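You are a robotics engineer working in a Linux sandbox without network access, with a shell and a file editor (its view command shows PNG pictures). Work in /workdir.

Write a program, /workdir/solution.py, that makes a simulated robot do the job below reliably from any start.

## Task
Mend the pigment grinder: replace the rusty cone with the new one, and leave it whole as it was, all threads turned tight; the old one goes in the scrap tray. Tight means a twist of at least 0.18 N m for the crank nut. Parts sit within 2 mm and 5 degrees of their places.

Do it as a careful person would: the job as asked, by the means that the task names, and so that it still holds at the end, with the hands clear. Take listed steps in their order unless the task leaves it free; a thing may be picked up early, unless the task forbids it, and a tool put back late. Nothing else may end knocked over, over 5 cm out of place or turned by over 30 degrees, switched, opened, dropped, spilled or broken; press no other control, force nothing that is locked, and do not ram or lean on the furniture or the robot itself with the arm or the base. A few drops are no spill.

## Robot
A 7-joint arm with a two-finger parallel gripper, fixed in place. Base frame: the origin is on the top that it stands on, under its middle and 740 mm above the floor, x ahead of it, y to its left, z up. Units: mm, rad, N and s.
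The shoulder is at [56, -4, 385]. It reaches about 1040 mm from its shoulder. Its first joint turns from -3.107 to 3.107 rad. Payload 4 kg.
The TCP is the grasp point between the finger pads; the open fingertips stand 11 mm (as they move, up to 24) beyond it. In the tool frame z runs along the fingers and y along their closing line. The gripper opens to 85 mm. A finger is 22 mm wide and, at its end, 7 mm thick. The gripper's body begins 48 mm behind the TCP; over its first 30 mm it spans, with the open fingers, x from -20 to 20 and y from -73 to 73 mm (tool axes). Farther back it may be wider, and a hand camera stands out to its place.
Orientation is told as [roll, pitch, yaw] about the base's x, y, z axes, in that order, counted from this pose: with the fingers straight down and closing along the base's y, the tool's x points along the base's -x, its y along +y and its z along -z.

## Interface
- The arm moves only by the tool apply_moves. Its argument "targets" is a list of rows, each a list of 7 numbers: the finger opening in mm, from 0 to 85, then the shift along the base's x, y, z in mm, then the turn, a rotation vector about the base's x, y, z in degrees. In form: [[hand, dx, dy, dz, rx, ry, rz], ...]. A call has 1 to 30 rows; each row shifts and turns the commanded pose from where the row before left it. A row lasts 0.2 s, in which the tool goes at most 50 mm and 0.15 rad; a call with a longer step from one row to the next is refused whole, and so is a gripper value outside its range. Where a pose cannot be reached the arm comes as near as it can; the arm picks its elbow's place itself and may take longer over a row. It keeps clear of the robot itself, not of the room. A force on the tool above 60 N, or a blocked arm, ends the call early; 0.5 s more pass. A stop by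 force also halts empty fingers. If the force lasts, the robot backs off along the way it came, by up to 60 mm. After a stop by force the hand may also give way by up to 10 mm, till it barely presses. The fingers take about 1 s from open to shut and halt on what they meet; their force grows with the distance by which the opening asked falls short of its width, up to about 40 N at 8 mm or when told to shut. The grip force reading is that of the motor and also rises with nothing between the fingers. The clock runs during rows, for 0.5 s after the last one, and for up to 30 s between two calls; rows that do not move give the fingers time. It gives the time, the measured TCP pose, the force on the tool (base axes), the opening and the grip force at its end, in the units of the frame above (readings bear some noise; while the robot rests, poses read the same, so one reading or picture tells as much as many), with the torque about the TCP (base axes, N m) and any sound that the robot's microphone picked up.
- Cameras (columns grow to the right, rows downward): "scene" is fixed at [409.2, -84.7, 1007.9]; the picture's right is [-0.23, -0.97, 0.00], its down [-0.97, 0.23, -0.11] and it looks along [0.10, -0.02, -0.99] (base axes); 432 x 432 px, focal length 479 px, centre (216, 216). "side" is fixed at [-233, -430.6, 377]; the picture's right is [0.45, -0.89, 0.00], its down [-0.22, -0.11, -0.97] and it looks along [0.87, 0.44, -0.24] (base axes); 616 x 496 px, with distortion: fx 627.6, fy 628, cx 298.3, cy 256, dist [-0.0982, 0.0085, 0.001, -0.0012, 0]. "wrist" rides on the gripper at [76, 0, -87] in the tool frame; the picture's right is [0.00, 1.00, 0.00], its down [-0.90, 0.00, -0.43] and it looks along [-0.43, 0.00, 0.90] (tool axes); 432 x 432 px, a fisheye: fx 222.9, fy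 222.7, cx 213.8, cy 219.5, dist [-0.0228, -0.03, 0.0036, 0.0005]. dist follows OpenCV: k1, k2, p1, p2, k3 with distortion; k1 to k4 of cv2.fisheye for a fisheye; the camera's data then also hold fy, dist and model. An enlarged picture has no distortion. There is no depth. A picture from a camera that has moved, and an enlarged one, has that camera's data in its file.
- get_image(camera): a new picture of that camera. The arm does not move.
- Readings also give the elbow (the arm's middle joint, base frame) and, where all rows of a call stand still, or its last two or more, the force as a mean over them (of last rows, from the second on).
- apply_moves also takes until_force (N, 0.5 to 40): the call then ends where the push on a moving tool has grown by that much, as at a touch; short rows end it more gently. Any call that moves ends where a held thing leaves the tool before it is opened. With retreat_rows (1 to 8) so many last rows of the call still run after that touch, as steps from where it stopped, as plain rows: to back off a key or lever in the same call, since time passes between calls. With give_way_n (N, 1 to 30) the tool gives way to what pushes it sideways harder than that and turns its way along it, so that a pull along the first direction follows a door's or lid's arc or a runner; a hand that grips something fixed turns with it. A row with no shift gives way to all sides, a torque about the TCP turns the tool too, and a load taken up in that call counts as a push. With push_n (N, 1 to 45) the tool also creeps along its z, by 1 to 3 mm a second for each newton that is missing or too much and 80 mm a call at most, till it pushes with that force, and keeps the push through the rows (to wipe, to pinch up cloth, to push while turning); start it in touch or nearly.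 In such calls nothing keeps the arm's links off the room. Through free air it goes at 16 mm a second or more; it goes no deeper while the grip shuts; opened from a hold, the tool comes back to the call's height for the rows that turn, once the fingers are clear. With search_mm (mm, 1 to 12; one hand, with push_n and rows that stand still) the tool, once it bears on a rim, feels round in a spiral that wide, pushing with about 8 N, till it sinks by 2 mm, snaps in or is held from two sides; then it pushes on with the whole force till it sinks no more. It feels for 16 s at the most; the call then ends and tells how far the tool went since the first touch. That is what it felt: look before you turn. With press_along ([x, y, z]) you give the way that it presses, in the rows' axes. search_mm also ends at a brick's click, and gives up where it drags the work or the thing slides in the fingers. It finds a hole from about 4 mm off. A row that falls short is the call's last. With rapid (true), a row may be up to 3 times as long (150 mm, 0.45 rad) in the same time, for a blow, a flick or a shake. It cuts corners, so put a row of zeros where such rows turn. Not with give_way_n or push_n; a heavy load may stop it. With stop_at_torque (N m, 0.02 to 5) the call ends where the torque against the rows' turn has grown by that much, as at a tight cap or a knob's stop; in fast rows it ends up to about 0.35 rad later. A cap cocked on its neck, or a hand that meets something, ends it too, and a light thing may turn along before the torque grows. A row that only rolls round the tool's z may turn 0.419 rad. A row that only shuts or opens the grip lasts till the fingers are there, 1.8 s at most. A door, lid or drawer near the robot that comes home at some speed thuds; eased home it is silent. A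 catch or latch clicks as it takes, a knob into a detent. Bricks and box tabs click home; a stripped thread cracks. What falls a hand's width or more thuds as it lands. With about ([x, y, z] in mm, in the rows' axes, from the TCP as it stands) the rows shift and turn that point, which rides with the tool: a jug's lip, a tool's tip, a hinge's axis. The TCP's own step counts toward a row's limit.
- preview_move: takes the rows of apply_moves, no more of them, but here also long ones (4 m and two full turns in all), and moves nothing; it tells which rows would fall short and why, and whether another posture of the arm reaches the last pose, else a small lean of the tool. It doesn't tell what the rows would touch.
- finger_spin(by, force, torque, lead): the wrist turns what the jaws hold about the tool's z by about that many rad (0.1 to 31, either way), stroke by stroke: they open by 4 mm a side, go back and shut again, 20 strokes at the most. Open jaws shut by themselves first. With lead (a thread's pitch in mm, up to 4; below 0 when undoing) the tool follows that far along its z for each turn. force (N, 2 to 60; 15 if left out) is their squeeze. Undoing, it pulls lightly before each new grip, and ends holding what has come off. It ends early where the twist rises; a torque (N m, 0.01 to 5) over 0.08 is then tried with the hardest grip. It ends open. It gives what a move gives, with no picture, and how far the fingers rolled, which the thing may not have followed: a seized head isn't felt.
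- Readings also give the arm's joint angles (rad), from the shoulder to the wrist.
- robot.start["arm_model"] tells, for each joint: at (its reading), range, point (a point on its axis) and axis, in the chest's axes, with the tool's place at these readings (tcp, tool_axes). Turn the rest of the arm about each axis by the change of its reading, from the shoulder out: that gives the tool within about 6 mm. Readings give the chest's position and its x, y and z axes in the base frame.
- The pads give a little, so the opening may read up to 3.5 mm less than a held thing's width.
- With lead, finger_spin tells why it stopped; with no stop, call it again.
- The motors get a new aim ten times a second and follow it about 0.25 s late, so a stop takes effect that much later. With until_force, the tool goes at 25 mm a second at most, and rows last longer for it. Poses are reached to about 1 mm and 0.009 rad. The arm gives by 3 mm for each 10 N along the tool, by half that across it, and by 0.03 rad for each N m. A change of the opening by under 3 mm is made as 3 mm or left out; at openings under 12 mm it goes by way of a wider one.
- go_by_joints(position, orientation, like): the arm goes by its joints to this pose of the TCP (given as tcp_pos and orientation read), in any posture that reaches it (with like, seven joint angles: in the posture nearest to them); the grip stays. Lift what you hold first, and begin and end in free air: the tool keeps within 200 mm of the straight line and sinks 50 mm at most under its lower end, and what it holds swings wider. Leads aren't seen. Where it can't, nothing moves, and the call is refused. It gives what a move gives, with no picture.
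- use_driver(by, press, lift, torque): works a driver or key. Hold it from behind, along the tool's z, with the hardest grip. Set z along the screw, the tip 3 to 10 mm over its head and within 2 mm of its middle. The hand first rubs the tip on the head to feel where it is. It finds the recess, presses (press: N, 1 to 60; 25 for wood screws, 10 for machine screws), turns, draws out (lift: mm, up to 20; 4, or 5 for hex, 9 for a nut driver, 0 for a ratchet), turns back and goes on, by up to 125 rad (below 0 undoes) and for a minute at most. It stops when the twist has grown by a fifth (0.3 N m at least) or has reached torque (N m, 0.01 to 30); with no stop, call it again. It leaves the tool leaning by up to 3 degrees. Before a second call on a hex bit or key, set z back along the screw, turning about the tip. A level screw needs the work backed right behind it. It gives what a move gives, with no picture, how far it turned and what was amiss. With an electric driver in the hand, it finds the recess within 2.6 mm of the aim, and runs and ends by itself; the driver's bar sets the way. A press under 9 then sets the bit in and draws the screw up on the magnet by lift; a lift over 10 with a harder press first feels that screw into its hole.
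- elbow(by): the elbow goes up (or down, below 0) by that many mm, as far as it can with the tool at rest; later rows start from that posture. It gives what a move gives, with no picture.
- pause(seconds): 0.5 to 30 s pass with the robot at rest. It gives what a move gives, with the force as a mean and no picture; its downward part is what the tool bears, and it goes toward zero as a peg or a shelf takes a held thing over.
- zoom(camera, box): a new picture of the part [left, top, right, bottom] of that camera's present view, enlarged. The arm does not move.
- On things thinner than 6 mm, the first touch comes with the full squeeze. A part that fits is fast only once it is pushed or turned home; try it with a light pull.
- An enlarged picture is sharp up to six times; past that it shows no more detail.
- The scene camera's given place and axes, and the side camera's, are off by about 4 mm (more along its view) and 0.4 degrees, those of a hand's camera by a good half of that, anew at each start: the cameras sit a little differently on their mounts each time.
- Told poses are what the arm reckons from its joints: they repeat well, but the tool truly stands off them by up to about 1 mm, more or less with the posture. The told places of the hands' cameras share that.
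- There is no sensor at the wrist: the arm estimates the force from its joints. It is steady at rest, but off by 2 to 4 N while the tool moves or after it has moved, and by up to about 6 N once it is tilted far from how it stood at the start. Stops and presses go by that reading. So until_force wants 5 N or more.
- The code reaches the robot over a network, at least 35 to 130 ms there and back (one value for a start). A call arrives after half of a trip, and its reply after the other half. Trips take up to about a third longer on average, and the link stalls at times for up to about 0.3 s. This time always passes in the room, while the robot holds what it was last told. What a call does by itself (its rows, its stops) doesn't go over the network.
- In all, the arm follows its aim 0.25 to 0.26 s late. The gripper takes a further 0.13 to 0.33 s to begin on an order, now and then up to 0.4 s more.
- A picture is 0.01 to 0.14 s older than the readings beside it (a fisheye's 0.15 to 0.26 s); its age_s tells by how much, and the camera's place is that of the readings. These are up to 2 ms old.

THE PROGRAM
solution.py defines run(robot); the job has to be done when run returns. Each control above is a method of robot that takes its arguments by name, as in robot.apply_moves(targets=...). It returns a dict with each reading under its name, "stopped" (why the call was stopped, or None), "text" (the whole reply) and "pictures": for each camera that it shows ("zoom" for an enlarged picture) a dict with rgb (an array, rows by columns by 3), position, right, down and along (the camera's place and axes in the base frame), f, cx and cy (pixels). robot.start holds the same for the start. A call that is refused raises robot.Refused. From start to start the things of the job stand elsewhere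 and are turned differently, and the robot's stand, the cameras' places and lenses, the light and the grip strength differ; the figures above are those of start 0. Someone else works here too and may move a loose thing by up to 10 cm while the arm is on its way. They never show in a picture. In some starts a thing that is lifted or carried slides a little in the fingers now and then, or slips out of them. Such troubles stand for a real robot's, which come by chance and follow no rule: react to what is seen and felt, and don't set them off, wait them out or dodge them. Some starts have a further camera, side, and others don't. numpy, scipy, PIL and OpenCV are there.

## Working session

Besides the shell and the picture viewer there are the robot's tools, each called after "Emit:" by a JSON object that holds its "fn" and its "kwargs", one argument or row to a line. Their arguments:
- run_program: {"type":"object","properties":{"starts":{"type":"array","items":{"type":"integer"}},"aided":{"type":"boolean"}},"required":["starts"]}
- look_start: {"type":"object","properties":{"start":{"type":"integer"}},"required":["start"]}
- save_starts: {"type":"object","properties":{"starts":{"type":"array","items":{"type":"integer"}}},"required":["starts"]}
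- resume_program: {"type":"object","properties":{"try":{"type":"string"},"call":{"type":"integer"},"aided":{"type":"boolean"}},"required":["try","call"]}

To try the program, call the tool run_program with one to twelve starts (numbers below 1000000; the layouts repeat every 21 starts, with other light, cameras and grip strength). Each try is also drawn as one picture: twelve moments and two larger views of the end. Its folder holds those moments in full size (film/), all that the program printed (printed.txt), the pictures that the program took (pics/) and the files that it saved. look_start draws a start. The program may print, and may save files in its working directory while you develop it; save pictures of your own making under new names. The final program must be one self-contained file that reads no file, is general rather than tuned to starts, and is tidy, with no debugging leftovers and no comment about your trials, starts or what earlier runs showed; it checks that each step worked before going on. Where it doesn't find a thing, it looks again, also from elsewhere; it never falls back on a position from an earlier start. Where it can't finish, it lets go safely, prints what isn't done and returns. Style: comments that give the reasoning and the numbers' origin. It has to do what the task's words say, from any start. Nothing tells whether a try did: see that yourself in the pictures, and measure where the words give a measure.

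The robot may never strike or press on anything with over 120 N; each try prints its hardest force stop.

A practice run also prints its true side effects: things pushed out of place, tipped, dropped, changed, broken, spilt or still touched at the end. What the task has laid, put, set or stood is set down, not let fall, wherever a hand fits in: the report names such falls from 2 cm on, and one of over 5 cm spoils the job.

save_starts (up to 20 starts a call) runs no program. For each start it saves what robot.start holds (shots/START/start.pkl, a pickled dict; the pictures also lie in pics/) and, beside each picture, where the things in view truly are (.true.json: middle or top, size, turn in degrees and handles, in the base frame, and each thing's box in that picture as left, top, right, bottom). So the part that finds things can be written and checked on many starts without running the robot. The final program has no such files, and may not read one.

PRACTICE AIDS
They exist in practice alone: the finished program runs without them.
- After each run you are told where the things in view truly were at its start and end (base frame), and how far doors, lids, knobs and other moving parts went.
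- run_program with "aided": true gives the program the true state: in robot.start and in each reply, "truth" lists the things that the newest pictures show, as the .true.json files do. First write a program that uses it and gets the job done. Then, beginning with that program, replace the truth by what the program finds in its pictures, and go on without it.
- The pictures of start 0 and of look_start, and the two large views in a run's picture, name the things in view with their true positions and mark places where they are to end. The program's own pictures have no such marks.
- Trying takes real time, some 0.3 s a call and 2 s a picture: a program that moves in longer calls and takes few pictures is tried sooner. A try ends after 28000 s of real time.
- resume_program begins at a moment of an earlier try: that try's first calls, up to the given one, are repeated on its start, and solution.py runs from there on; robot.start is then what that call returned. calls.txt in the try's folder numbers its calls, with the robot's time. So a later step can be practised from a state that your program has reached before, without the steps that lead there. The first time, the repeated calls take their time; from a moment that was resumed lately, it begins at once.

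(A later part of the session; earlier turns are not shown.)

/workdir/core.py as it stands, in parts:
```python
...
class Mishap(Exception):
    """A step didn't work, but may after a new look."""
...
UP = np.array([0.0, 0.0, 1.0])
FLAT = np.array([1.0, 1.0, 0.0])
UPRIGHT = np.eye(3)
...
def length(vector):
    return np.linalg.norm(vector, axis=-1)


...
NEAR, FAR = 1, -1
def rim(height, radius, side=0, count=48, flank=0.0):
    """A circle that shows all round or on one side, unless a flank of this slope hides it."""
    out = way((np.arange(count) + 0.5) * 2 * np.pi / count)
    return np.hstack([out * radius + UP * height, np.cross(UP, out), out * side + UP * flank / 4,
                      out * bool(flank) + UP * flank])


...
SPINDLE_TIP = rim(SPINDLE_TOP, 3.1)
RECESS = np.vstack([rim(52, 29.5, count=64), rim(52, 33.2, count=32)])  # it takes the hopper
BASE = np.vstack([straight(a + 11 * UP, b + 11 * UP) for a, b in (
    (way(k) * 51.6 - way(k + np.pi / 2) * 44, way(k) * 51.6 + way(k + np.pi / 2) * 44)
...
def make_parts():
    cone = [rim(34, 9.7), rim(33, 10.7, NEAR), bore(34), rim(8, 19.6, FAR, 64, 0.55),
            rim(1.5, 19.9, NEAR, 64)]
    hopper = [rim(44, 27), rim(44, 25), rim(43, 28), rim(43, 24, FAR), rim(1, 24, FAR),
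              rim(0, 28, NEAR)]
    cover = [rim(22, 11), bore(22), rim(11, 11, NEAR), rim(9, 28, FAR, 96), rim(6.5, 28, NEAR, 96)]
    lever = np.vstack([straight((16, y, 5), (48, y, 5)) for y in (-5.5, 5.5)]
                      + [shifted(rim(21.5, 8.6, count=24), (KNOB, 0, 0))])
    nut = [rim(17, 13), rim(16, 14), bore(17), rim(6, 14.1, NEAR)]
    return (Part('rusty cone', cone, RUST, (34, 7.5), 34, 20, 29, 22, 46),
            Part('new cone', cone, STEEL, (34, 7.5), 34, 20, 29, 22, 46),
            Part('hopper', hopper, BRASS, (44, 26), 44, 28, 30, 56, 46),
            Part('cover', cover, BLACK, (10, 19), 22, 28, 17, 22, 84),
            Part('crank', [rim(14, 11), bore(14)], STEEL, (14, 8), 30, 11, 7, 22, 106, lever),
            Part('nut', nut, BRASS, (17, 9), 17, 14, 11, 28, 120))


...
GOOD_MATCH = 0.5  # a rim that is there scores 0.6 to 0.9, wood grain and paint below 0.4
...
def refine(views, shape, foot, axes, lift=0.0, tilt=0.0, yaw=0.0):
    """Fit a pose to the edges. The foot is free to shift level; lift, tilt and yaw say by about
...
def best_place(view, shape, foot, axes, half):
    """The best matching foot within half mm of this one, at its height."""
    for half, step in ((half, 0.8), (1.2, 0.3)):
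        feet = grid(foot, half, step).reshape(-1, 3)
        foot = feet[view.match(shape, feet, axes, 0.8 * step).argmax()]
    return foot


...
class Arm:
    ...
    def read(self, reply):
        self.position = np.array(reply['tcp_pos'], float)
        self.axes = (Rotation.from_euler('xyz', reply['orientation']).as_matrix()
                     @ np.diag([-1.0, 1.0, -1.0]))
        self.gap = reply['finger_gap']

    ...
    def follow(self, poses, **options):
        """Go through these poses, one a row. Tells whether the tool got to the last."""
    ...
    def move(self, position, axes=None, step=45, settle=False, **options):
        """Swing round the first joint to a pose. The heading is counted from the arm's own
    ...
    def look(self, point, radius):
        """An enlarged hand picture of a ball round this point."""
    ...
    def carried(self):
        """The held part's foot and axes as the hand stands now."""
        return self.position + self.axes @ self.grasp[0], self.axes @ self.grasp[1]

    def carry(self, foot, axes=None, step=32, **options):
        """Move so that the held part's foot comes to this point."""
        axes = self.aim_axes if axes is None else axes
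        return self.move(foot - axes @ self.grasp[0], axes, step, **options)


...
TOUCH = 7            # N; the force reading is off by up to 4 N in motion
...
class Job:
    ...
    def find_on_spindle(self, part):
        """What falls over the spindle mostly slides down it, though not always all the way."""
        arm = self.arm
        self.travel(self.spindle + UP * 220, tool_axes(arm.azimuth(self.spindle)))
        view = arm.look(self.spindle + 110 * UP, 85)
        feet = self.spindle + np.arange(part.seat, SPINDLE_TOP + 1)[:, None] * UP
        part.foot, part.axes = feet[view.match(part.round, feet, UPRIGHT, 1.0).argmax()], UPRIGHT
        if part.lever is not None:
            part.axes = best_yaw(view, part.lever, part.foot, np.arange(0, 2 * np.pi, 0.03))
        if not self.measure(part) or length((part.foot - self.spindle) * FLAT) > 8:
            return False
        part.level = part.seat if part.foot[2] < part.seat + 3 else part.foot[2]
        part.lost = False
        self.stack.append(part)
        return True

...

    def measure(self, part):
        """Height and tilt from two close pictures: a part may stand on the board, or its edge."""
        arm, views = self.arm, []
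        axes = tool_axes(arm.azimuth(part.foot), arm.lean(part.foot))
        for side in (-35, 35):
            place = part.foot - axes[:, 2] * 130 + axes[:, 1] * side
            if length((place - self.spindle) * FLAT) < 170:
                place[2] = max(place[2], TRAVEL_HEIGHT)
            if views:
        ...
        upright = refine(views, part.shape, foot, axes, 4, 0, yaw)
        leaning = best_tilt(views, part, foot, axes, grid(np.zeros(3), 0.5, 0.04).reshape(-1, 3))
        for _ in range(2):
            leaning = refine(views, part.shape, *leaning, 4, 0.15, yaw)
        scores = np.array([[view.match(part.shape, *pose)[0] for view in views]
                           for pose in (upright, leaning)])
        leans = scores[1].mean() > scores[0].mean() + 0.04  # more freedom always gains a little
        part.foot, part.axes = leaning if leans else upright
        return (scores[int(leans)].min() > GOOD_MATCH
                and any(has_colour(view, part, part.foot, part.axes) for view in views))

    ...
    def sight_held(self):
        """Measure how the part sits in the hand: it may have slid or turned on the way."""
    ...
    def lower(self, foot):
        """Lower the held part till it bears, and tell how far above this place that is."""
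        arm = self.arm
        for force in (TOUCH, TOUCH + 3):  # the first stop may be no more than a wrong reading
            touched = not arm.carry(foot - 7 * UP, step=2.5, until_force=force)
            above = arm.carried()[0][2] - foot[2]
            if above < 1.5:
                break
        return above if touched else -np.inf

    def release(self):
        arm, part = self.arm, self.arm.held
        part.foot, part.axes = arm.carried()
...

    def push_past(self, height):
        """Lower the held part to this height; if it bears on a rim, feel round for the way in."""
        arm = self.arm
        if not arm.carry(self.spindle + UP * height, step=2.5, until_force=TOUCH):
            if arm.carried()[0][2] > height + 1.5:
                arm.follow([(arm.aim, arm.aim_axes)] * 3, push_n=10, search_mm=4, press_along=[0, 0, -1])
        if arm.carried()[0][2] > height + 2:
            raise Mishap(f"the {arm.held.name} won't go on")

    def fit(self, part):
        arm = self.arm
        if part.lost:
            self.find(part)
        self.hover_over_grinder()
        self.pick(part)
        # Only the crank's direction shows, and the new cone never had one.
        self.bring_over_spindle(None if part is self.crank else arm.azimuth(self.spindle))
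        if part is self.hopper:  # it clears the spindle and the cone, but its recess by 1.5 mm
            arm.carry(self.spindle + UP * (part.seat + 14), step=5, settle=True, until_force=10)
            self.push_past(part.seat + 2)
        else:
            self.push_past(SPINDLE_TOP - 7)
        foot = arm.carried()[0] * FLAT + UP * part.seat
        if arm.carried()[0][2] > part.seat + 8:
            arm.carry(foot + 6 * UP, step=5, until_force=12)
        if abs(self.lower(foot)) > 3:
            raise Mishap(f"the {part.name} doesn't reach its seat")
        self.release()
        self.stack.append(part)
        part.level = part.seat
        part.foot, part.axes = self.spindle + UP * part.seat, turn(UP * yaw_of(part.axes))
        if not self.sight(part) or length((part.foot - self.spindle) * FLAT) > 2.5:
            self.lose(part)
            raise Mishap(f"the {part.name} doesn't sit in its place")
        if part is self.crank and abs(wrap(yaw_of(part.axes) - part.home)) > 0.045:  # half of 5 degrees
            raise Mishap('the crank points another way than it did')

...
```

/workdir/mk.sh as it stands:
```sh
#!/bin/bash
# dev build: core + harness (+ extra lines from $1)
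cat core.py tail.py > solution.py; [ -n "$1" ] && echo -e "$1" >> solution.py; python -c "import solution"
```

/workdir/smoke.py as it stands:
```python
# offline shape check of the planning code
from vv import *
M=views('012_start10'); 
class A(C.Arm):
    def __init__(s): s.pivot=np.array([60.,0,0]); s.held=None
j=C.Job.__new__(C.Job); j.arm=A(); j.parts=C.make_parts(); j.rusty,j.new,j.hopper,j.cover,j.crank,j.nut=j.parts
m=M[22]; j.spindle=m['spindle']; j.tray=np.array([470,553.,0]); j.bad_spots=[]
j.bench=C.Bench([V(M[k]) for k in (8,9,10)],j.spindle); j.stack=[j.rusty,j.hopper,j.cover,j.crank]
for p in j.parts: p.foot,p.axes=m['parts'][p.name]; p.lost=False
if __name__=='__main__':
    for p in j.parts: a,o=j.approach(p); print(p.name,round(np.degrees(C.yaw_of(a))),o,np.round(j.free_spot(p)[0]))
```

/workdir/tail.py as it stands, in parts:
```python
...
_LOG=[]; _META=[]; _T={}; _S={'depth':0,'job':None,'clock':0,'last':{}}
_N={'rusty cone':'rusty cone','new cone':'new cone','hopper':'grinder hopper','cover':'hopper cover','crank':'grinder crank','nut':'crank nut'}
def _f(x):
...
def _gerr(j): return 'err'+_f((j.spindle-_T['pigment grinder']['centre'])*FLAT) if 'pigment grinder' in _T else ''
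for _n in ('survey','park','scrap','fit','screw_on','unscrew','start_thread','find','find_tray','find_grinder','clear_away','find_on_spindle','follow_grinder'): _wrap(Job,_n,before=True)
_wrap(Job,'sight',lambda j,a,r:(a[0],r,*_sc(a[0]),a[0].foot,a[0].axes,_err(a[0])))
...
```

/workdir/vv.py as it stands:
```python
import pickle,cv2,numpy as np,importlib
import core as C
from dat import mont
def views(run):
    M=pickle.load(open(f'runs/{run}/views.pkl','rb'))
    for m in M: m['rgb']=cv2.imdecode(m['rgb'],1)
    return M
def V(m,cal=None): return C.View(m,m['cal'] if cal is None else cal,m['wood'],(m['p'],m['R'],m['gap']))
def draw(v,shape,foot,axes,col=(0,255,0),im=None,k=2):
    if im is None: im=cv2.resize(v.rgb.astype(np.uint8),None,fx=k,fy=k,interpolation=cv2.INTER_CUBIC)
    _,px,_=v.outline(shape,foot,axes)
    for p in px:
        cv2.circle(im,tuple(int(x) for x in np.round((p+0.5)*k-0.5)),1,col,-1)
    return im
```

```bash
cd /workdir && for s in 0 7 10; do echo "== $s"; grep -B3 -A7 "slipped out" runs/018_start$s/log.txt | sed 's/until_f=/uf/; s/\.00\b//g; s/\(\.[0-9]\)0\b/\1/g; s/  */ /g' | grep -v "^--" | cut -c1-150 | grep -Ev "sight_grinder|> (park|fit)"; done; for d in runs/018_start*; do echo $d $(grep -h "sight crank" $d/log.txt | tail -1 | sed 's/.*R(/R(/; s/err.*ttilt//') $(grep -h "tighten " $d/log.txt | tail -1 | sed 's/  */ /g; s/\.00//g') $(grep -o "crank angle [-0-9.]*" $d/log.txt); done
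```

```text
== 0
 410 sight cover True v68 0.81 [559.9 15.1 0.0] R(0.0,0.0,y4.7) err[-0.1 -0.9 0.0] ttilt 0 tyaw -7.0
 410 hold cover [-0.1 0.5 34.9] gap 22.4
 412 .c261 6 (560.4 15.8 125.6) F (2 0 0.2) tz 0.15 gap 9.2 stopped in row 4: the held thing left the tool
 412 !! Mishap the cover slipped out of the fingers
 412 > find cover
 420 measure cover True v71 0.84 [561.9 15.6 -0.3] R(0.0,0.0,y-0.0) err[-0.1 -0.4 -0.3] ttilt 0 tyaw -17.0
 429 sight cover True v73 0.83 [561.7 15.4 -0.3] R(0.0,0.0,y-0.0) err[-0.3 -0.6 -0.3] ttilt 0 tyaw -17.0
 432 .c275 8 uf12 (561.6 15.5 51) F (1.2 -1.1 2.6) tz 0.12 gap 45.9 
 432 sight cover True v74 0.83 [561.6 15.6 -0.3] R(0.0,0.0,y-0.0) err[-0.4 -0.4 -0.3] ttilt 0 tyaw -17.0
== 7
 228 sight cover True v29 0.44 [487.6 -91.2 84.0] R(0.0,0.0,y0.0) err[0.6 0.8 0.0] ttilt 0 tyaw -21.0
 228 hold cover [0.0 -0.2 34.0] gap 22.3
 230 .c141 11 uf25 (487.6 -90.8 139.6) F (-0.4 -2.7 -1.3) tz -0.01 gap 9.7 stopped in row 5: the held thing left the tool
 230 !! Mishap the cover slipped out of the fingers
 230 > find cover
 230 > find_on_spindle cover
 235 measure cover True v32 0.63 [488.1 -91.7 83.1] R(0.0,0.0,y0.0) err[1.1 0.3 -0.9] ttilt 0 tyaw -30.0
 242 sight cover True v34 0.7 [488.0 -91.6 84.0] R(0.0,0.0,y0.0) err[1.0 0.4 0.0] ttilt 0 tyaw -30.0
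 245 .c156 8 uf12 (487.9 -91 135.5) F (-1.1 -1.3 0.5) tz 0.05 gap 46.5 
== 10
 178 .c97 1 uf25 (322.4 362 166.4) F (-1 -2 -1.1) tz 0.01 gap 28.1 
 178 free_spot nut ([433.0 414.4 0.0] 0.84)
 183 .c100 6 (432.8 414.2 101.4) F (-1.3 -2 0.2) tz 0.11 gap 16.5 heard: thud | stopped in row 3: the held thing left the tool
 183 !! Mishap the nut slipped out of the fingers
 183 > find nut
 192 measure nut True v18 0.78 [434.7 416.3 -0.3] R(0.0,0.0,y0.0) err[-1.3 0.3 -0.3] ttilt 0 tyaw 110.0
 199 sight nut True v19 0.84 [435.0 416.4 -0.3] R(0.0,0.0,y0.0) err[-1.0 0.4 -0.3] ttilt 0 tyaw 110.0
 201 .c112 8 uf12 (435.1 416.3 46) F (-1.4 -2.1 -0.4) tz 0.17 gap 52.4 
 201 sight nut True v20 0.84 [435.0 415.9 -0.3] R(0.0,0.0,y0.0) err[-1.0 -0.1 -0.3] ttilt 0 tyaw 110.0
 203 .c114 6 uf12 (435.4 416.1 29.4) F (-1.5 -1.4 0.1) tz 0.06 gap 52.4 
 256 sight cover True v36 0.51 [319.1 360.0 84.0] R(0.0,0.0,y0.0) err[-0.9 0.0 0.0] ttilt 0 tyaw 76.0
 256 hold cover [0.5 -0.2 34.9] gap 20.8
 258 .c161 11 uf25 (318.1 359.5 139.9) F (-1 -1.9 -0.4) tz 0.08 gap 9.2 stopped in row 5: the held thing left the tool
 258 !! Mishap the cover slipped out of the fingers
 258 > find cover
 258 > find_on_spindle cover
 264 measure cover True v39 0.69 [318.5 360.9 84.5] R(0.0,0.0,y0.0) err[-1.5 0.9 0.5] ttilt 0 tyaw 77.0
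 271 sight cover True v41 0.72 [318.6 360.3 84.0] R(0.0,0.0,y0.0) err[-1.4 0.3 0.0] ttilt 0 tyaw 77.0
 274 .c176 8 uf12 (318.2 360.1 135.3) F (-0.7 -1.6 0.9) tz 0.23 gap 46.4 
runs/018_start0 R(0.0,0.0,y-8.0) 3 tyaw -8.0 650 tighten (0.02 True) ((120 95) (106 -8) (0 -11)) (-11 -11 -11) crank angle -10.20
runs/018_start1 R(0.0,0.0,y30.1) 3 tyaw 30.0 577 tighten (0 True) ((120 140) (106 29) (0 31)) (31 31 31) crank angle 31.69
runs/018_start10 R(0.0,0.0,y81.0) 3 tyaw 81.0 648 tighten (0.04 True) ((120 -159) (106 81) (0 81)) (81 81 81) crank angle 81.07
runs/018_start11 R(0.0,0.0,y36.1) 0 tyaw 36.0 crank angle -6.63
runs/018_start12 R(0.0,0.0,y59.9) 0 tyaw 59.0 crank angle 134.32
runs/018_start14 R(0.0,0.0,y25.4) 3 tyaw 26.0 599 tighten (0.02 True) ((120 132) (106 25) (0 26)) (26 26 26) crank angle 26.12
runs/018_start15 R(0.0,0.0,y-2.6) 3 tyaw -3.0 580 tighten (0.02 True) ((120 96) (106 -3) (0 -4)) (-4 -4 -4) crank angle -3.86
runs/018_start2 R(0.0,0.0,y129.0) 3 tyaw 129.0 582 tighten (0.04 True) ((120 -166) (106 129) (0 128)) (128 128 128) crank angle 128.06
runs/018_start4 R(0.0,0.0,y20.8) 3 tyaw 21.0 599 tighten (0.02 True) ((120 115) (106 21) (0 20)) (20 20 20) crank angle 20.58
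runs/018_start7 R(0.0,0.0,y-21.6) 3 tyaw -21.0 624 tighten (0.02 True) ((120 83) (106 -21) (0 -20)) (-20 -20 -20) crank angle -20.06
runs/018_start8 R(0.0,0.0,y70.3) 0 tyaw 70.0 crank angle 91.70
runs/018_start9 R(0.0,0.0,y49.9) 3 tyaw 50.0 594 tighten (0.02 True) ((120 151) (106 51) (0 50)) (50 50 50) crank angle 49.92
```

```bash
cd /workdir && cp core.py core_v3.py && grep -l push_n runs/01[28]_*/log.txt; grep -h "END" runs/018_*/log.txt | grep -o "'grinder crank'.*" | tr '\n' ' ' | sed "s/'grinder crank'//g"; python - <<'E'
s=open('core.py').read()
def rep(a,b,n=1):
    global s
    assert s.count(a)==n,(a,s.count(a)); s=s.replace(a,b)
rep("""RECESS = np.vstack([rim(52, 29.5, count=64), rim(52, 33.2, count=32)])  # it takes the hopper
""","""RECESS_TOP = 52  # the ring that takes the hopper
RECESS = np.vstack([rim(RECESS_TOP, 29.5, count=64), rim(RECESS_TOP, 33.2, count=32)])
""")
rep("rim(0, 28, NEAR)]","rim(1, 28, NEAR)]")
rep("""        if not self.measure(part) or length((part.foot - self.spindle) * FLAT) > 8:
            return False
""","""        # Rust on the red base and black round the spindle have faint rims.
        if not self.measure(part, GOOD_MATCH - 0.15) or length((part.foot - self.spindle) * FLAT) > 8:
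            return False
""")
rep("    def measure(self, part):","    def measure(self, part, least=GOOD_MATCH):")
rep("scores[int(leans)].min() > GOOD_MATCH\n","scores[int(leans)].min() > least\n")
rep("""            if above < 1.5:
                break
        return above if touched else -np.inf
""","""            if above < 1.5:
                break
        if touched and above > 3:  # it may have slid down in the fingers
            self.sight_held()
        return arm.carried()[0][2] - foot[2] if touched else -np.inf
""")
rep("""    def push_past(self, height):
        \"\"\"Lower the held part to this height; if it bears on a rim, feel round for the way in.\"\"\"
        arm = self.arm
        if not arm.carry(self.spindle + UP * height, step=2.5, until_force=TOUCH):
            if arm.carried()[0][2] > height + 1.5:
                arm.follow([(arm.aim, arm.aim_axes)] * 3, push_n=10, search_mm=4, press_along=[0, 0, -1])
        if arm.carried()[0][2] > height + 2:
            raise Mishap(f"the {arm.held.name} won't go on")
""","""    def line_up_hopper(self):
        \"\"\"The recess forgives 1.5 mm and has no lead-in. In one picture, and at nearly one height,
        its rim and the hopper's edge can be lined up free of the camera's and the arm's errors.\"\"\"
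        arm = self.arm
        edge = rim(1, 28, NEAR, 96)
        mouth = np.vstack([rim(RECESS_TOP, radius, NEAR, 96) for radius in (29.5, 33.2)])
        arm.carry(self.spindle + UP * (RECESS_TOP + 4), step=5, settle=True, until_force=10)
        for _ in range(5):  # the joints stick, so a move ends up to 1 mm off
            view = arm.look(self.spindle + UP * (RECESS_TOP + 10), 44)
            here, there = (refine([view], shape, best_place(view, shape, foot, axes, 1.6), axes)[0]
                           for shape, foot, axes in ((edge, *arm.carried()), (mouth, self.spindle, UPRIGHT)))
            miss = (there - here) * FLAT
            if length(miss) < 0.7:
                break
            arm.move(arm.aim + miss * 0.8, settle=True)

    def push_past(self, height):
        \"\"\"Lower the held part to this height; if it bears on a rim, feel round for the way in.\"\"\"
        arm = self.arm
        arm.move(arm.aim + UP * (height - arm.carried()[0][2]), step=2, until_force=TOUCH)
        if arm.carried()[0][2] > height + 1.5:
            arm.follow([(arm.aim, arm.aim_axes)] * 3, push_n=10, search_mm=4, press_along=[0, 0, -1])
        if arm.carried()[0][2] > height + 2:
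            self.sight_held()  # the search may have gone in with the part slid down in the fingers
        if arm.carried()[0][2] > height + 2:
            raise Mishap(f"the {arm.held.name} won't go on")
""")
rep("""        if part is self.hopper:  # it clears the spindle and the cone, but its recess by 1.5 mm
            arm.carry(self.spindle + UP * (part.seat + 14), step=5, settle=True, until_force=10)
            self.push_past(part.seat + 2)
""","""        if part is self.hopper:  # it clears the spindle and the cone
            self.line_up_hopper()
            self.push_past(part.seat + 2)
""")
open('core.py','w').write(s)
E
```

```text
runs/012_start19/log.txt
runs/018_start0/log.txt
: ([464.0, -24.0, 121.0], -8.0, 0)} : ([484.0, -132.0, 121.0], 29.0, 0)} : ([324.0, 388.0, 121.0], 81.0, 0)} : ([470.0, 303.0, 15.0], 36.0, 0)} : ([280.0, 367.0, 15.0], 59.0, 0)} : ([439.0, -91.0, 121.0], 25.0, 0)} : ([461.0, -18.0, 121.0], -3.0, 0)} : ([217.0, 512.0, 121.0], 129.0, 0)} : ([494.0, -85.0, 121.0], 21.0, 0)} : ([514.0, -102.0, 121.0], -21.0, 0)} : ([283.0, 640.0, 15.0], 70.0, 0)} : ([371.0, 401.0, 121.0], 51.0, 0)} 
```

```bash
cd /workdir && python - <<'E'
s=open('tail.py').read()
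s=s.replace("'find_on_spindle','follow_grinder')","'find_on_spindle','follow_grinder','line_up_hopper')")
open('tail.py','w').write(s)
E
python smoke.py >/dev/null && ./mk.sh
```

```text
(no output)
```

Emit:
{"fn": "run_program", "kwargs": {
  "starts": [24,26,27,28,29,32,33,34,37,38,39,40],
  "aided": true
}}

```text
start 24: the program ran to its end; ended at 631 s after 387 calls; force stops 0; side effects: none; picture: runs/021_start24/film.png
truly, at the start (base frame, mm): pigment grinder middle [466.0, -44.0, 65.0], turned 47.0 degrees; new cone middle [296.0, -29.0, 22.0], turned 173.0 degrees; grinder hopper middle [466.0, -44.0, 68.0], turned 47.0 degrees; hopper cover middle [466.0, -44.0, 95.0], turned 47.0 degrees; grinder crank middle [486.0, -23.0, 121.0], turned 47.0 degrees; crank nut middle [466.0, -44.0, 128.0], turned 47.0 degrees; scrap top [707.0, -1.0, 4.0], turned -4.0 degrees; grinder leaflet middle [466.0, 179.0, 133.0], turned 0.0 degrees; scrap tray middle [707.0, -1.0, 13.0], turned -4.0 degrees
truly, at the end (base frame, mm): pigment grinder middle [466.0, -44.0, 65.0], turned 47.0 degrees; new cone middle [466.0, -44.0, 63.0], turned 151.0 degrees; grinder hopper middle [466.0, -44.0, 68.0], turned 50.0 degrees; hopper cover middle [466.0, -44.0, 95.0], turned 48.0 degrees; grinder crank middle [485.0, -22.0, 121.0], turned 49.0 degrees; crank nut middle [466.0, -44.0, 128.0], turned 131.0 degrees; rusty cone middle [706.0, -1.0, 21.0], turned 54.0 degrees; scrap top [707.0, -1.0, 4.0], turned -4.0 degrees; grinder leaflet middle [466.0, 179.0, 133.0], turned 0.0 degrees; spares board middle [240.0, 8.0, 9.0], turned 3.0 degrees; scrap tray middle [707.0, -1.0, 13.0], turned -4.0 degrees; letter r block middle [200.0,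 -132.0, 12.0], turned -14.0 degrees
truly, parts that move: white flat box right back ear turns from 90 (shut) to 0 (open) degrees: 0 at the start, 0 to 0 on the way, 0 at the end; white flat box right side turns from 90 (shut) to 0 (open) degrees: 0 at the start, 0 to 0 on the way, 0 at the end; white flat box right lid wing turns from 90 (shut) to 0 (open) degrees: 0 at the start, 0 to 0 on the way, 0 at the end; white flat box right front ear turns from 90 (shut) to 0 (open) degrees: -0 at the start, -0 to -0 on the way, -0 at the end; watercolour tin lid turns from 0 (shut) to 112 (open) degrees: 112 at the start, 112 to 112 on the way, 112 at the end
mishaps: [' MOVED new cone (296.00 -29.00 22.00) 173.00 -> (294.00 -93.', " Mishap the new cone isn't where it was"]

start 26: the program ran to its end; ended at 569 s after 372 calls; force stops 0; side effects: none; picture: runs/021_start26/film.png
truly, at the start (base frame, mm): pigment grinder middle [393.0, -69.0, 65.0], turned 33.0 degrees; new cone middle [250.0, 23.0, 25.0], turned -2.0 degrees; grinder hopper middle [393.0, -69.0, 68.0], turned 33.0 degrees; hopper cover middle [393.0, -69.0, 95.0], turned 33.0 degrees; grinder crank middle [417.0, -54.0, 121.0], turned 33.0 degrees; crank nut middle [393.0, -69.0, 128.0], turned 33.0 degrees; scrap top [734.0, -2.0, 4.0], turned -2.0 degrees; letter r block middle [200.0, -132.0, 12.0], turned -14.0 degrees; spares board middle [250.0, 23.0, 9.0], turned -2.0 degrees; grinder leaflet middle [460.0, 182.0, 133.0], turned 0.0 degrees
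truly, at the end (base frame, mm): pigment grinder middle [393.0, -69.0, 65.0], turned 33.0 degrees; new cone middle [392.0, -69.0, 63.0], turned -23.0 degrees; grinder hopper middle [392.0, -69.0, 68.0], turned 32.0 degrees; hopper cover middle [393.0, -69.0, 95.0], turned 33.0 degrees; grinder crank middle [416.0, -53.0, 121.0], turned 34.0 degrees; crank nut middle [393.0, -69.0, 128.0], turned 136.0 degrees; rusty cone middle [735.0, -4.0, 21.0], turned 44.0 degrees; scrap top [734.0, -2.0, 4.0], turned -2.0 degrees; letter r block middle [200.0, -132.0, 12.0], turned -14.0 degrees; spares board middle [250.0, 23.0, 9.0], turned -2.0 degrees; grinder leaflet middle [460.0, 182.0, 133.0], turned 0.0 degrees
truly, parts that move: white flat box right side turns from 90 (shut) to 0 (open) degrees: 0 at the start, 0 to 0 on the way, 0 at the end; white flat box right front ear turns from 90 (shut) to 0 (open) degrees: -0 at the start, -0 to -0 on the way, -0 at the end; white flat box right back ear turns from 90 (shut) to 0 (open) degrees: 0 at the start, 0 to 0 on the way, 0 at the end; white flat box front wall turns from 90 (shut) to 0 (open) degrees: -0 at the start, -0 to -0 on the way, -0 at the end; white flat box wall top turns from 90 (shut) to 0 (open) degrees: -0 at the start, -0 to -0 on the way, -0 at the end; white flat box inner wall turns from 90 (shut) to 0 (open) degrees: -0 at the start, -0 to -0 on the way, -0 at the end; white flat box back wall turns from 90 (shut) to 0 (open) degrees: -0 at the start, -0 to -0 on the way, -0 at the end; white flat box right lid wing turns from 90 (shut) to 0 (open) degrees: 0 at the start, 0 to 0 on the way, 0 at the end
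mishaps: []

start 27: the program ran to its end; ended at 601 s after 372 calls; force stops 0; side effects: none; picture: runs/021_start27/film.png
truly, at the start (base frame, mm): pigment grinder middle [307.0, 250.0, 65.0], turned 4.0 degrees; new cone middle [189.0, 158.0, 23.0], turned -55.0 degrees; grinder hopper middle [307.0, 250.0, 68.0], turned 4.0 degrees; hopper cover middle [307.0, 250.0, 95.0], turned 4.0 degrees; grinder crank middle [336.0, 252.0, 121.0], turned 4.0 degrees; crank nut middle [307.0, 250.0, 128.0], turned 4.0 degrees; scrap top [428.0, 419.0, 4.0], turned 48.0 degrees; scrap tray middle [428.0, 419.0, 13.0], turned 48.0 degrees; grinder leaflet middle [167.0, 427.0, 133.0], turned 44.0 degrees
truly, at the end (base frame, mm): pigment grinder middle [307.0, 250.0, 65.0], turned 4.0 degrees; new cone middle [307.0, 250.0, 63.0], turned -67.0 degrees; grinder hopper middle [307.0, 250.0, 68.0], turned 5.0 degrees; hopper cover middle [306.0, 249.0, 95.0], turned 4.0 degrees; grinder crank middle [336.0, 252.0, 121.0], turned 5.0 degrees; crank nut middle [307.0, 250.0, 128.0], turned 105.0 degrees; rusty cone middle [428.0, 419.0, 21.0], turned 7.0 degrees; scrap top [428.0, 419.0, 4.0], turned 48.0 degrees; grinder leaflet middle [167.0, 427.0, 133.0], turned 44.0 degrees; scrap tray middle [428.0, 419.0, 13.0], turned 48.0 degrees; spares board middle [128.0, 154.0, 9.0], turned 59.0 degrees; letter r block middle [199.0, 13.0, 12.0], turned 31.0 degrees
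truly, parts that move: white flat box right side turns from 90 (shut) to 0 (open) degrees: 0 at the start, 0 to 0 on the way, 0 at the end; watercolour tin lid turns from 0 (shut) to 112 (open) degrees: 112 at the start, 112 to 112 on the way, 112 at the end
mishaps: []

start 28: the program ran to its end; ended at 618 s after 393 calls; force stops 0; side effects: none; picture: runs/021_start28/film.png
truly, at the start (base frame, mm): pigment grinder middle [487.0, -92.0, 65.0], turned -20.0 degrees; new cone middle [242.0, -45.0, 25.0], turned -151.0 degrees; grinder hopper middle [487.0, -92.0, 68.0], turned -20.0 degrees; hopper cover middle [487.0, -92.0, 95.0], turned -20.0 degrees; grinder crank middle [514.0, -102.0, 121.0], turned -20.0 degrees; crank nut middle [487.0, -92.0, 128.0], turned -20.0 degrees; scrap top [678.0, -1.0, 4.0], turned 15.0 degrees; grinder leaflet middle [378.0, 139.0, 133.0], turned 0.0 degrees; scrap tray middle [678.0, -1.0, 13.0], turned 15.0 degrees
truly, at the end (base frame, mm): pigment grinder middle [487.0, -92.0, 65.0], turned -20.0 degrees; new cone middle [487.0, -92.0, 63.0], turned -149.0 degrees; grinder hopper middle [487.0, -92.0, 68.0], turned -25.0 degrees; hopper cover middle [487.0, -92.0, 95.0], turned -18.0 degrees; grinder crank middle [514.0, -103.0, 121.0], turned -21.0 degrees; crank nut middle [487.0, -92.0, 128.0], turned 85.0 degrees; rusty cone middle [677.0, -1.0, 21.0], turned -9.0 degrees; scrap top [678.0, -1.0, 4.0], turned 15.0 degrees; grinder leaflet middle [378.0, 139.0, 133.0], turned 0.0 degrees; scrap tray middle [678.0, -1.0, 13.0], turned 15.0 degrees; spares board middle [198.0, -31.0, 9.0], turned 13.0 degrees; letter r block middle [150.0, -182.0, 12.0], turned -14.0 degrees
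truly, parts that move: white flat box right back ear turns from 90 (shut) to 0 (open) degrees: 0 at the start, 0 to 0 on the way, 0 at the end; white flat box right lid wing turns from 90 (shut) to 0 (open) degrees: 0 at the start, 0 to 0 on the way, 0 at the end; white flat box back wall turns from 90 (shut) to 0 (open) degrees: -0 at the start, -0 to -0 on the way, -0 at the end; white flat box lid turns from 90 (shut) to 0 (open) degrees: 0 at the start, 0 to 0 on the way, 0 at the end; white flat box right side turns from 90 (shut) to 0 (open) degrees: 0 at the start, 0 to 0 on the way, 0 at the end; white flat box front wall turns from 90 (shut) to 0 (open) degrees: -0 at the start, -0 to -0 on the way, -0 at the end; white flat box right front ear turns from 90 (shut) to 0 (open) degrees: -0 at the start, -0 to -0 on the way, -0 at the end; white flat box inner wall turns from 90 (shut) to 0 (open) degrees: -0 at the start, -0 to -0 on the way, -0 at the end
mishaps: [' Mishap the hopper slipped out of the fingers']

start 29: the program ran to its end; ended at 620 s after 374 calls; force stops 0; side effects: none; picture: runs/021_start29/film.png
truly, at the start (base frame, mm): pigment grinder middle [182.0, 524.0, 65.0], turned 91.0 degrees; new cone middle [158.0, 236.0, 25.0], turned 81.0 degrees; grinder hopper middle [182.0, 524.0, 68.0], turned 91.0 degrees; hopper cover middle [182.0, 524.0, 95.0], turned 91.0 degrees; grinder crank middle [181.0, 553.0, 121.0], turned 91.0 degrees; crank nut middle [182.0, 524.0, 128.0], turned 91.0 degrees; scrap top [154.0, 719.0, 4.0], turned 94.0 degrees; grinder leaflet middle [-32.0, 460.0, 133.0], turned 90.0 degrees; etching paper middle [-270.0, 310.0, 110.0], its own corners [[-195.0, 405.0, 110.0],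 [-345.0, 405.0, 110.0], [-345.0, 215.0, 110.0], [-195.0, 215.0, 110.0]], 100% lying open
truly, at the end (base frame, mm): pigment grinder middle [181.0, 524.0, 65.0], turned 91.0 degrees; new cone middle [181.0, 523.0, 63.0], turned 100.0 degrees; grinder hopper middle [182.0, 524.0, 68.0], turned 91.0 degrees; hopper cover middle [181.0, 524.0, 95.0], turned 99.0 degrees; grinder crank middle [181.0, 553.0, 121.0], turned 91.0 degrees; crank nut middle [181.0, 524.0, 128.0], turned -175.0 degrees; rusty cone middle [155.0, 717.0, 21.0], turned 105.0 degrees; scrap top [154.0, 719.0, 4.0], turned 94.0 degrees; grinder leaflet middle [-32.0, 460.0, 133.0], turned 90.0 degrees; scrap tray middle [154.0, 719.0, 13.0], turned 94.0 degrees; spares board middle [158.0, 236.0, 9.0], turned 81.0 degrees; letter r block middle [282.0, 200.0, 12.0], turned 76.0 degrees
mishaps: []

start 32: the program ran to its end; ended at 660 s after 386 calls; force stops 0; side effects: none; picture: runs/021_start32/film.png
truly, at the start (base frame, mm): pigment grinder middle [334.0, 230.0, 65.0], turned -7.0 degrees; new cone middle [186.0, 140.0, 25.0], turned 49.0 degrees; grinder hopper middle [334.0, 230.0, 68.0], turned -7.0 degrees; hopper cover middle [334.0, 230.0, 95.0], turned -7.0 degrees; grinder crank middle [363.0, 226.0, 121.0], turned -7.0 degrees; crank nut middle [334.0, 230.0, 128.0], turned -7.0 degrees; scrap top [547.0, 465.0, 4.0], turned 34.0 degrees; letter r block middle [270.0, 13.0, 12.0], turned 31.0 degrees; grinder leaflet middle [227.0, 412.0, 133.0], turned 44.0 degrees; spares board middle [186.0, 140.0, 9.0], turned 49.0 degrees
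truly, at the end (base frame, mm): pigment grinder middle [334.0, 230.0, 65.0], turned -7.0 degrees; new cone middle [333.0, 229.0, 63.0], turned 41.0 degrees; grinder hopper middle [334.0, 229.0, 68.0], turned -7.0 degrees; hopper cover middle [333.0, 230.0, 95.0], turned -8.0 degrees; grinder crank middle [362.0, 227.0, 121.0], turned -6.0 degrees; crank nut middle [334.0, 230.0, 128.0], turned 93.0 degrees; rusty cone middle [547.0, 465.0, 21.0], turned -4.0 degrees; scrap top [547.0, 465.0, 4.0], turned 34.0 degrees; grinder leaflet middle [227.0, 412.0, 133.0], turned 44.0 degrees; spares board middle [186.0, 140.0, 9.0], turned 49.0 degrees; letter r block middle [270.0, 13.0, 12.0], turned 31.0 degrees; scrap tray middle [547.0, 465.0, 13.0], turned 34.0 degrees
mishaps: [" Mishap the nut can't be made out"]

start 33: the program ran to its end; ended at 628 s after 390 calls; force stops 0; side effects: none; picture: runs/021_start33/film.png
truly, at the start (base frame, mm): pigment grinder middle [224.0, 481.0, 65.0], turned 135.0 degrees; new cone middle [177.0, 274.0, 23.0], turned -125.0 degrees; grinder hopper middle [224.0, 481.0, 68.0], turned 135.0 degrees; hopper cover middle [224.0, 481.0, 95.0], turned 135.0 degrees; grinder crank middle [203.0, 502.0, 121.0], turned 135.0 degrees; crank nut middle [224.0, 481.0, 128.0], turned 135.0 degrees; scrap top [154.0, 738.0, 4.0], turned 79.0 degrees; grinder leaflet middle [-31.0, 450.0, 133.0], turned 89.0 degrees; letter r block middle [282.0, 200.0, 12.0], turned 76.0 degrees; spares board middle [136.0, 227.0, 9.0], turned 95.0 degrees
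truly, at the end (base frame, mm): pigment grinder middle [224.0, 481.0, 65.0], turned 135.0 degrees; new cone middle [224.0, 481.0, 63.0], turned -131.0 degrees; grinder hopper middle [224.0, 481.0, 68.0], turned 170.0 degrees; hopper cover middle [224.0, 481.0, 95.0], turned 139.0 degrees; grinder crank middle [203.0, 501.0, 121.0], turned 135.0 degrees; crank nut middle [224.0, 481.0, 128.0], turned -129.0 degrees; rusty cone middle [156.0, 736.0, 21.0], turned 150.0 degrees; scrap top [154.0, 738.0, 4.0], turned 79.0 degrees; grinder leaflet middle [-36.0, 448.0, 133.0], turned 91.0 degrees; letter r block middle [283.0, 200.0, 12.0], turned 73.0 degrees; spares board middle [136.0, 227.0, 9.0], turned 95.0 degrees; scrap tray middle [154.0, 738.0, 13.0], turned 79.0 degrees
truly, parts that move: white flat box right back ear turns from 90 (shut) to 0 (open) degrees: 0 at the start, 0 to 0 on the way, 0 at the end; white flat box right side turns from 90 (shut) to 0 (open) degrees: 0 at the start, 0 to 0 on the way, 0 at the end; white flat box right lid wing turns from 90 (shut) to 0 (open) degrees: 0 at the start, 0 to 0 on the way, 0 at the end; white flat box right front ear turns from 90 (shut) to 0 (open) degrees: -0 at the start, -0 to -0 on the way, -0 at the end; watercolour tin lid turns from 0 (shut) to 112 (open) degrees: 112 at the start, 112 to 112 on the way, 112 at the end
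mishaps: [" Mishap the hopper didn't come to bear where it should", " Mishap the hopper didn't come to bear where it should", " Mishap the hopper didn't come to bear where it should", ' MOVED grinder hopper (93.00 645.00 25.00) 144.00 -> (93.00 ', ' MOVED grinder leaflet (-32.00 449.00 133.00) 90.00 -> (-36.']

start 34: the program ran to its end; ended at 627 s after 392 calls; force stops 0; side effects: none; picture: runs/021_start34/film.png
truly, at the start (base frame, mm): pigment grinder middle [236.0, 493.0, 65.0], turned 113.0 degrees; new cone middle [162.0, 277.0, 22.0], turned -164.0 degrees; grinder hopper middle [236.0, 493.0, 68.0], turned 113.0 degrees; hopper cover middle [236.0, 493.0, 95.0], turned 113.0 degrees; grinder crank middle [224.0, 520.0, 121.0], turned 113.0 degrees; crank nut middle [236.0, 493.0, 128.0], turned 113.0 degrees; scrap top [154.0, 714.0, 4.0], turned 95.0 degrees; letter r block middle [282.0, 200.0, 12.0], turned 76.0 degrees; spares board middle [157.0, 224.0, 9.0], turned 97.0 degrees; grinder leaflet middle [-32.0, 460.0, 133.0], turned 90.0 degrees
truly, at the end (base frame, mm): pigment grinder middle [236.0, 488.0, 65.0], turned 115.0 degrees; new cone middle [235.0, 488.0, 63.0], turned -161.0 degrees; grinder hopper middle [235.0, 487.0, 68.0], turned 115.0 degrees; hopper cover middle [236.0, 488.0, 95.0], turned 115.0 degrees; grinder crank middle [223.0, 514.0, 121.0], turned 116.0 degrees; crank nut middle [236.0, 488.0, 128.0], turned -142.0 degrees; rusty cone middle [155.0, 711.0, 21.0], turned 125.0 degrees; scrap top [154.0, 714.0, 4.0], turned 95.0 degrees; grinder leaflet middle [-32.0, 460.0, 133.0], turned 90.0 degrees; scrap tray middle [154.0, 714.0, 13.0], turned 95.0 degrees; letter r block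 middle [283.0, 200.0, 12.0], turned 76.0 degrees; spares board middle [157.0, 224.0, 9.0], turned 97.0 degrees
truly, parts that move: white flat box right back ear turns from 90 (shut) to 0 (open) degrees: 0 at the start, 0 to 0 on the way, 0 at the end; white flat box right side turns from 90 (shut) to 0 (open) degrees: 0 at the start, 0 to 0 on the way, 0 at the end; white flat box right lid wing turns from 90 (shut) to 0 (open) degrees: 0 at the start, 0 to 0 on the way, 0 at the end; white flat box right front ear turns from 90 (shut) to 0 (open) degrees: -0 at the start, -0 to -0 on the way, -0 at the end; watercolour tin lid turns from 0 (shut) to 112 (open) degrees: 112 at the start, 112 to 112 on the way, 112 at the end
mishaps: [" Mishap the hopper didn't come to bear where it should", " Mishap the nut doesn't sit on the spindle's tip", ' MOVED pigment grinder (236.00 493.00 65.00) 113.00 -> (236.', ' MOVED new cone (236.00 493.00 63.00) -163.00 -> (235.00 488', ' MOVED grinder hopper (235.00 494.00 68.00) 113.00 -> (235.0', ' MOVED hopper cover (236.00 493.00 95.00) 113.00 -> (236.00 ']

start 37: the program ran to its end; ended at 639 s after 376 calls; force stops 0; side effects: none; picture: runs/021_start37/film.png
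truly, at the start (base frame, mm): pigment grinder middle [154.0, 556.0, 65.0], turned 74.0 degrees; new cone middle [159.0, 231.0, 25.0], turned 121.0 degrees; grinder hopper middle [154.0, 556.0, 68.0], turned 74.0 degrees; hopper cover middle [154.0, 556.0, 95.0], turned 74.0 degrees; grinder crank middle [162.0, 585.0, 121.0], turned 74.0 degrees; crank nut middle [154.0, 556.0, 128.0], turned 74.0 degrees; scrap top [152.0, 721.0, 4.0], turned 98.0 degrees; grinder leaflet middle [-29.0, 483.0, 133.0], turned 91.0 degrees; spares board middle [159.0, 231.0, 9.0], turned 121.0 degrees; letter r block middle [282.0, 200.0, 12.0], turned 76.0 degrees; scrap tray middle [152.0, 721.0, 13.0], turned 98.0 degrees
truly, at the end (base frame, mm): pigment grinder middle [154.0, 556.0, 65.0], turned 74.0 degrees; new cone middle [154.0, 557.0, 63.0], turned 135.0 degrees; grinder hopper middle [154.0, 557.0, 68.0], turned 73.0 degrees; hopper cover middle [154.0, 556.0, 95.0], turned 73.0 degrees; grinder crank middle [161.0, 584.0, 121.0], turned 75.0 degrees; crank nut middle [154.0, 556.0, 128.0], turned 175.0 degrees; rusty cone middle [153.0, 719.0, 21.0], turned 75.0 degrees; scrap top [152.0, 721.0, 4.0], turned 98.0 degrees; grinder leaflet middle [-29.0, 483.0, 133.0], turned 91.0 degrees; scrap tray middle [152.0, 721.0, 13.0], turned 98.0 degrees; spares board middle [159.0, 231.0, 9.0], turned 121.0 degrees
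mishaps: []

start 38: the program ran to its end; ended at 608 s after 372 calls; force stops 0; side effects: none; picture: runs/021_start38/film.png
truly, at the start (base frame, mm): pigment grinder middle [536.0, -107.0, 65.0], turned 29.0 degrees; new cone middle [261.0, -25.0, 22.0], turned -87.0 degrees; grinder hopper middle [536.0, -107.0, 68.0], turned 29.0 degrees; hopper cover middle [536.0, -107.0, 95.0], turned 29.0 degrees; grinder crank middle [562.0, -93.0, 121.0], turned 29.0 degrees; crank nut middle [536.0, -107.0, 128.0], turned 29.0 degrees; scrap top [686.0, -50.0, 4.0], turned -6.0 degrees; grinder leaflet middle [388.0, 130.0, 133.0], turned 1.0 degrees; scrap tray middle [686.0, -50.0, 13.0], turned -6.0 degrees
truly, at the end (base frame, mm): pigment grinder middle [536.0, -107.0, 65.0], turned 29.0 degrees; new cone middle [536.0, -107.0, 63.0], turned -92.0 degrees; grinder hopper middle [537.0, -107.0, 68.0], turned 25.0 degrees; hopper cover middle [536.0, -108.0, 95.0], turned 30.0 degrees; grinder crank middle [562.0, -93.0, 121.0], turned 29.0 degrees; crank nut middle [536.0, -107.0, 128.0], turned 135.0 degrees; rusty cone middle [686.0, -51.0, 21.0], turned 37.0 degrees; scrap top [686.0, -50.0, 4.0], turned -6.0 degrees; scrap tray middle [686.0, -50.0, 13.0], turned -6.0 degrees; grinder leaflet middle [388.0, 130.0, 133.0], turned 1.0 degrees; letter r block middle [200.0, -182.0, 12.0], turned -14.0 degrees; spares board middle [210.0, -35.0, 9.0], turned 6.0 degrees
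mishaps: []

start 39: the program ran to its end; ended at 596 s after 372 calls; force stops 0; side effects: none; picture: runs/021_start39/film.png
truly, at the start (base frame, mm): pigment grinder middle [434.0, -77.0, 65.0], turned 47.0 degrees; new cone middle [302.0, -12.0, 25.0], turned 44.0 degrees; grinder hopper middle [434.0, -77.0, 68.0], turned 47.0 degrees; hopper cover middle [434.0, -77.0, 95.0], turned 47.0 degrees; grinder crank middle [454.0, -56.0, 121.0], turned 47.0 degrees; crank nut middle [434.0, -77.0, 128.0], turned 47.0 degrees; scrap top [716.0, 11.0, 4.0], turned -6.0 degrees; grinder leaflet middle [399.0, 181.0, 133.0], turned 2.0 degrees; etching paper middle [310.0, 420.0, 110.0], its own corners [[405.0, 345.0, 110.0], [405.0, 495.0, 110.0], [215.0, 495.0, 110.0], [215.0, 345.0, 110.0]], 100% lying open; etching paper middle [310.0, 610.0, 110.0], its own corners [[405.0, 535.0, 110.0], [405.0, 685.0, 110.0], [215.0, 685.0, 110.0], [215.0, 535.0, 110.0]], 100% lying open
truly, at the end (base frame, mm): pigment grinder middle [434.0, -77.0, 65.0], turned 47.0 degrees; new cone middle [433.0, -77.0, 63.0], turned 35.0 degrees; grinder hopper middle [434.0, -77.0, 68.0], turned 47.0 degrees; hopper cover middle [433.0, -77.0, 95.0], turned 57.0 degrees; grinder crank middle [453.0, -56.0, 121.0], turned 48.0 degrees; crank nut middle [434.0, -77.0, 128.0], turned 145.0 degrees; rusty cone middle [717.0, 11.0, 21.0], turned 67.0 degrees; scrap top [716.0, 11.0, 4.0], turned -6.0 degrees; spares board middle [264.0, -12.0, 9.0], turned -11.0 degrees; grinder leaflet middle [399.0, 181.0, 133.0], turned 2.0 degrees; letter r block middle [200.0, -132.0, 12.0], turned -14.0 degrees; scrap tray middle [716.0, 11.0, 13.0], turned -6.0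 degrees
truly, parts that move: white flat box right side turns from 90 (shut) to 0 (open) degrees: 0 at the start, 0 to 0 on the way, 0 at the end; white flat box right back ear turns from 90 (shut) to 0 (open) degrees: 0 at the start, 0 to 0 on the way, 0 at the end; white flat box right lid wing turns from 90 (shut) to 0 (open) degrees: 0 at the start, 0 to 0 on the way, 0 at the end
mishaps: []

start 40: the program ran to its end; ended at 618 s after 392 calls; force stops 0; side effects: none; picture: runs/021_start40/film.png
truly, at the start (base frame, mm): pigment grinder middle [233.0, 488.0, 65.0], turned 117.0 degrees; new cone middle [154.0, 235.0, 25.0], turned 110.0 degrees; grinder hopper middle [233.0, 488.0, 68.0], turned 117.0 degrees; hopper cover middle [233.0, 488.0, 95.0], turned 117.0 degrees; grinder crank middle [219.0, 514.0, 121.0], turned 117.0 degrees; crank nut middle [233.0, 488.0, 128.0], turned 117.0 degrees; scrap top [159.0, 662.0, 4.0], turned 72.0 degrees; etching paper middle [-270.0, 310.0, 110.0], its own corners [[-195.0, 405.0, 110.0], [-345.0, 405.0, 110.0], [-345.0, 215.0, 110.0], [-195.0, 215.0, 110.0]], 100% lying open; grinder leaflet middle [-32.0, 442.0, 133.0], turned 90.0 degrees; etching paper middle [-460.0, 310.0, 110.0], its own corners [[-385.0, 405.0, 110.0], [-535.0, 405.0, 110.0], [-535.0, 215.0, 110.0], [-385.0, 215.0, 110.0]], 100% lying open
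truly, at the end (base frame, mm): pigment grinder middle [233.0, 488.0, 65.0], turned 117.0 degrees; new cone middle [233.0, 488.0, 63.0], turned 112.0 degrees; grinder hopper middle [233.0, 488.0, 68.0], turned 98.0 degrees; hopper cover middle [233.0, 488.0, 95.0], turned 117.0 degrees; grinder crank middle [219.0, 514.0, 121.0], turned 117.0 degrees; crank nut middle [233.0, 488.0, 128.0], turned -136.0 degrees; rusty cone middle [159.0, 663.0, 21.0], turned 128.0 degrees; scrap top [159.0, 662.0, 4.0], turned 72.0 degrees; scrap tray middle [159.0, 662.0, 13.0], turned 72.0 degrees; grinder leaflet middle [-32.0, 442.0, 133.0], turned 90.0 degrees; spares board middle [154.0, 235.0, 9.0], turned 110.0 degrees; letter r block middle [285.0, 200.0, 12.0], turned 76.0 degrees
truly, parts that move: white flat box right back ear turns from 90 (shut) to 0 (open) degrees: 0 at the start, 0 to 0 on the way, 0 at the end; white flat box right side turns from 90 (shut) to 0 (open) degrees: 0 at the start, 0 to 0 on the way, 0 at the end; white flat box right lid wing turns from 90 (shut) to 0 (open) degrees: 0 at the start, 0 to 0 on the way, 0 at the end; white flat box right front ear turns from 90 (shut) to 0 (open) degrees: -0 at the start, -0 to -0 on the way, -0 at the end; watercolour tin lid turns from 0 (shut) to 112 (open) degrees: 112 at the start, 112 to 112 on the way, 112 at the end
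mishaps: [" Mishap the hopper didn't come to bear where it should"]
```

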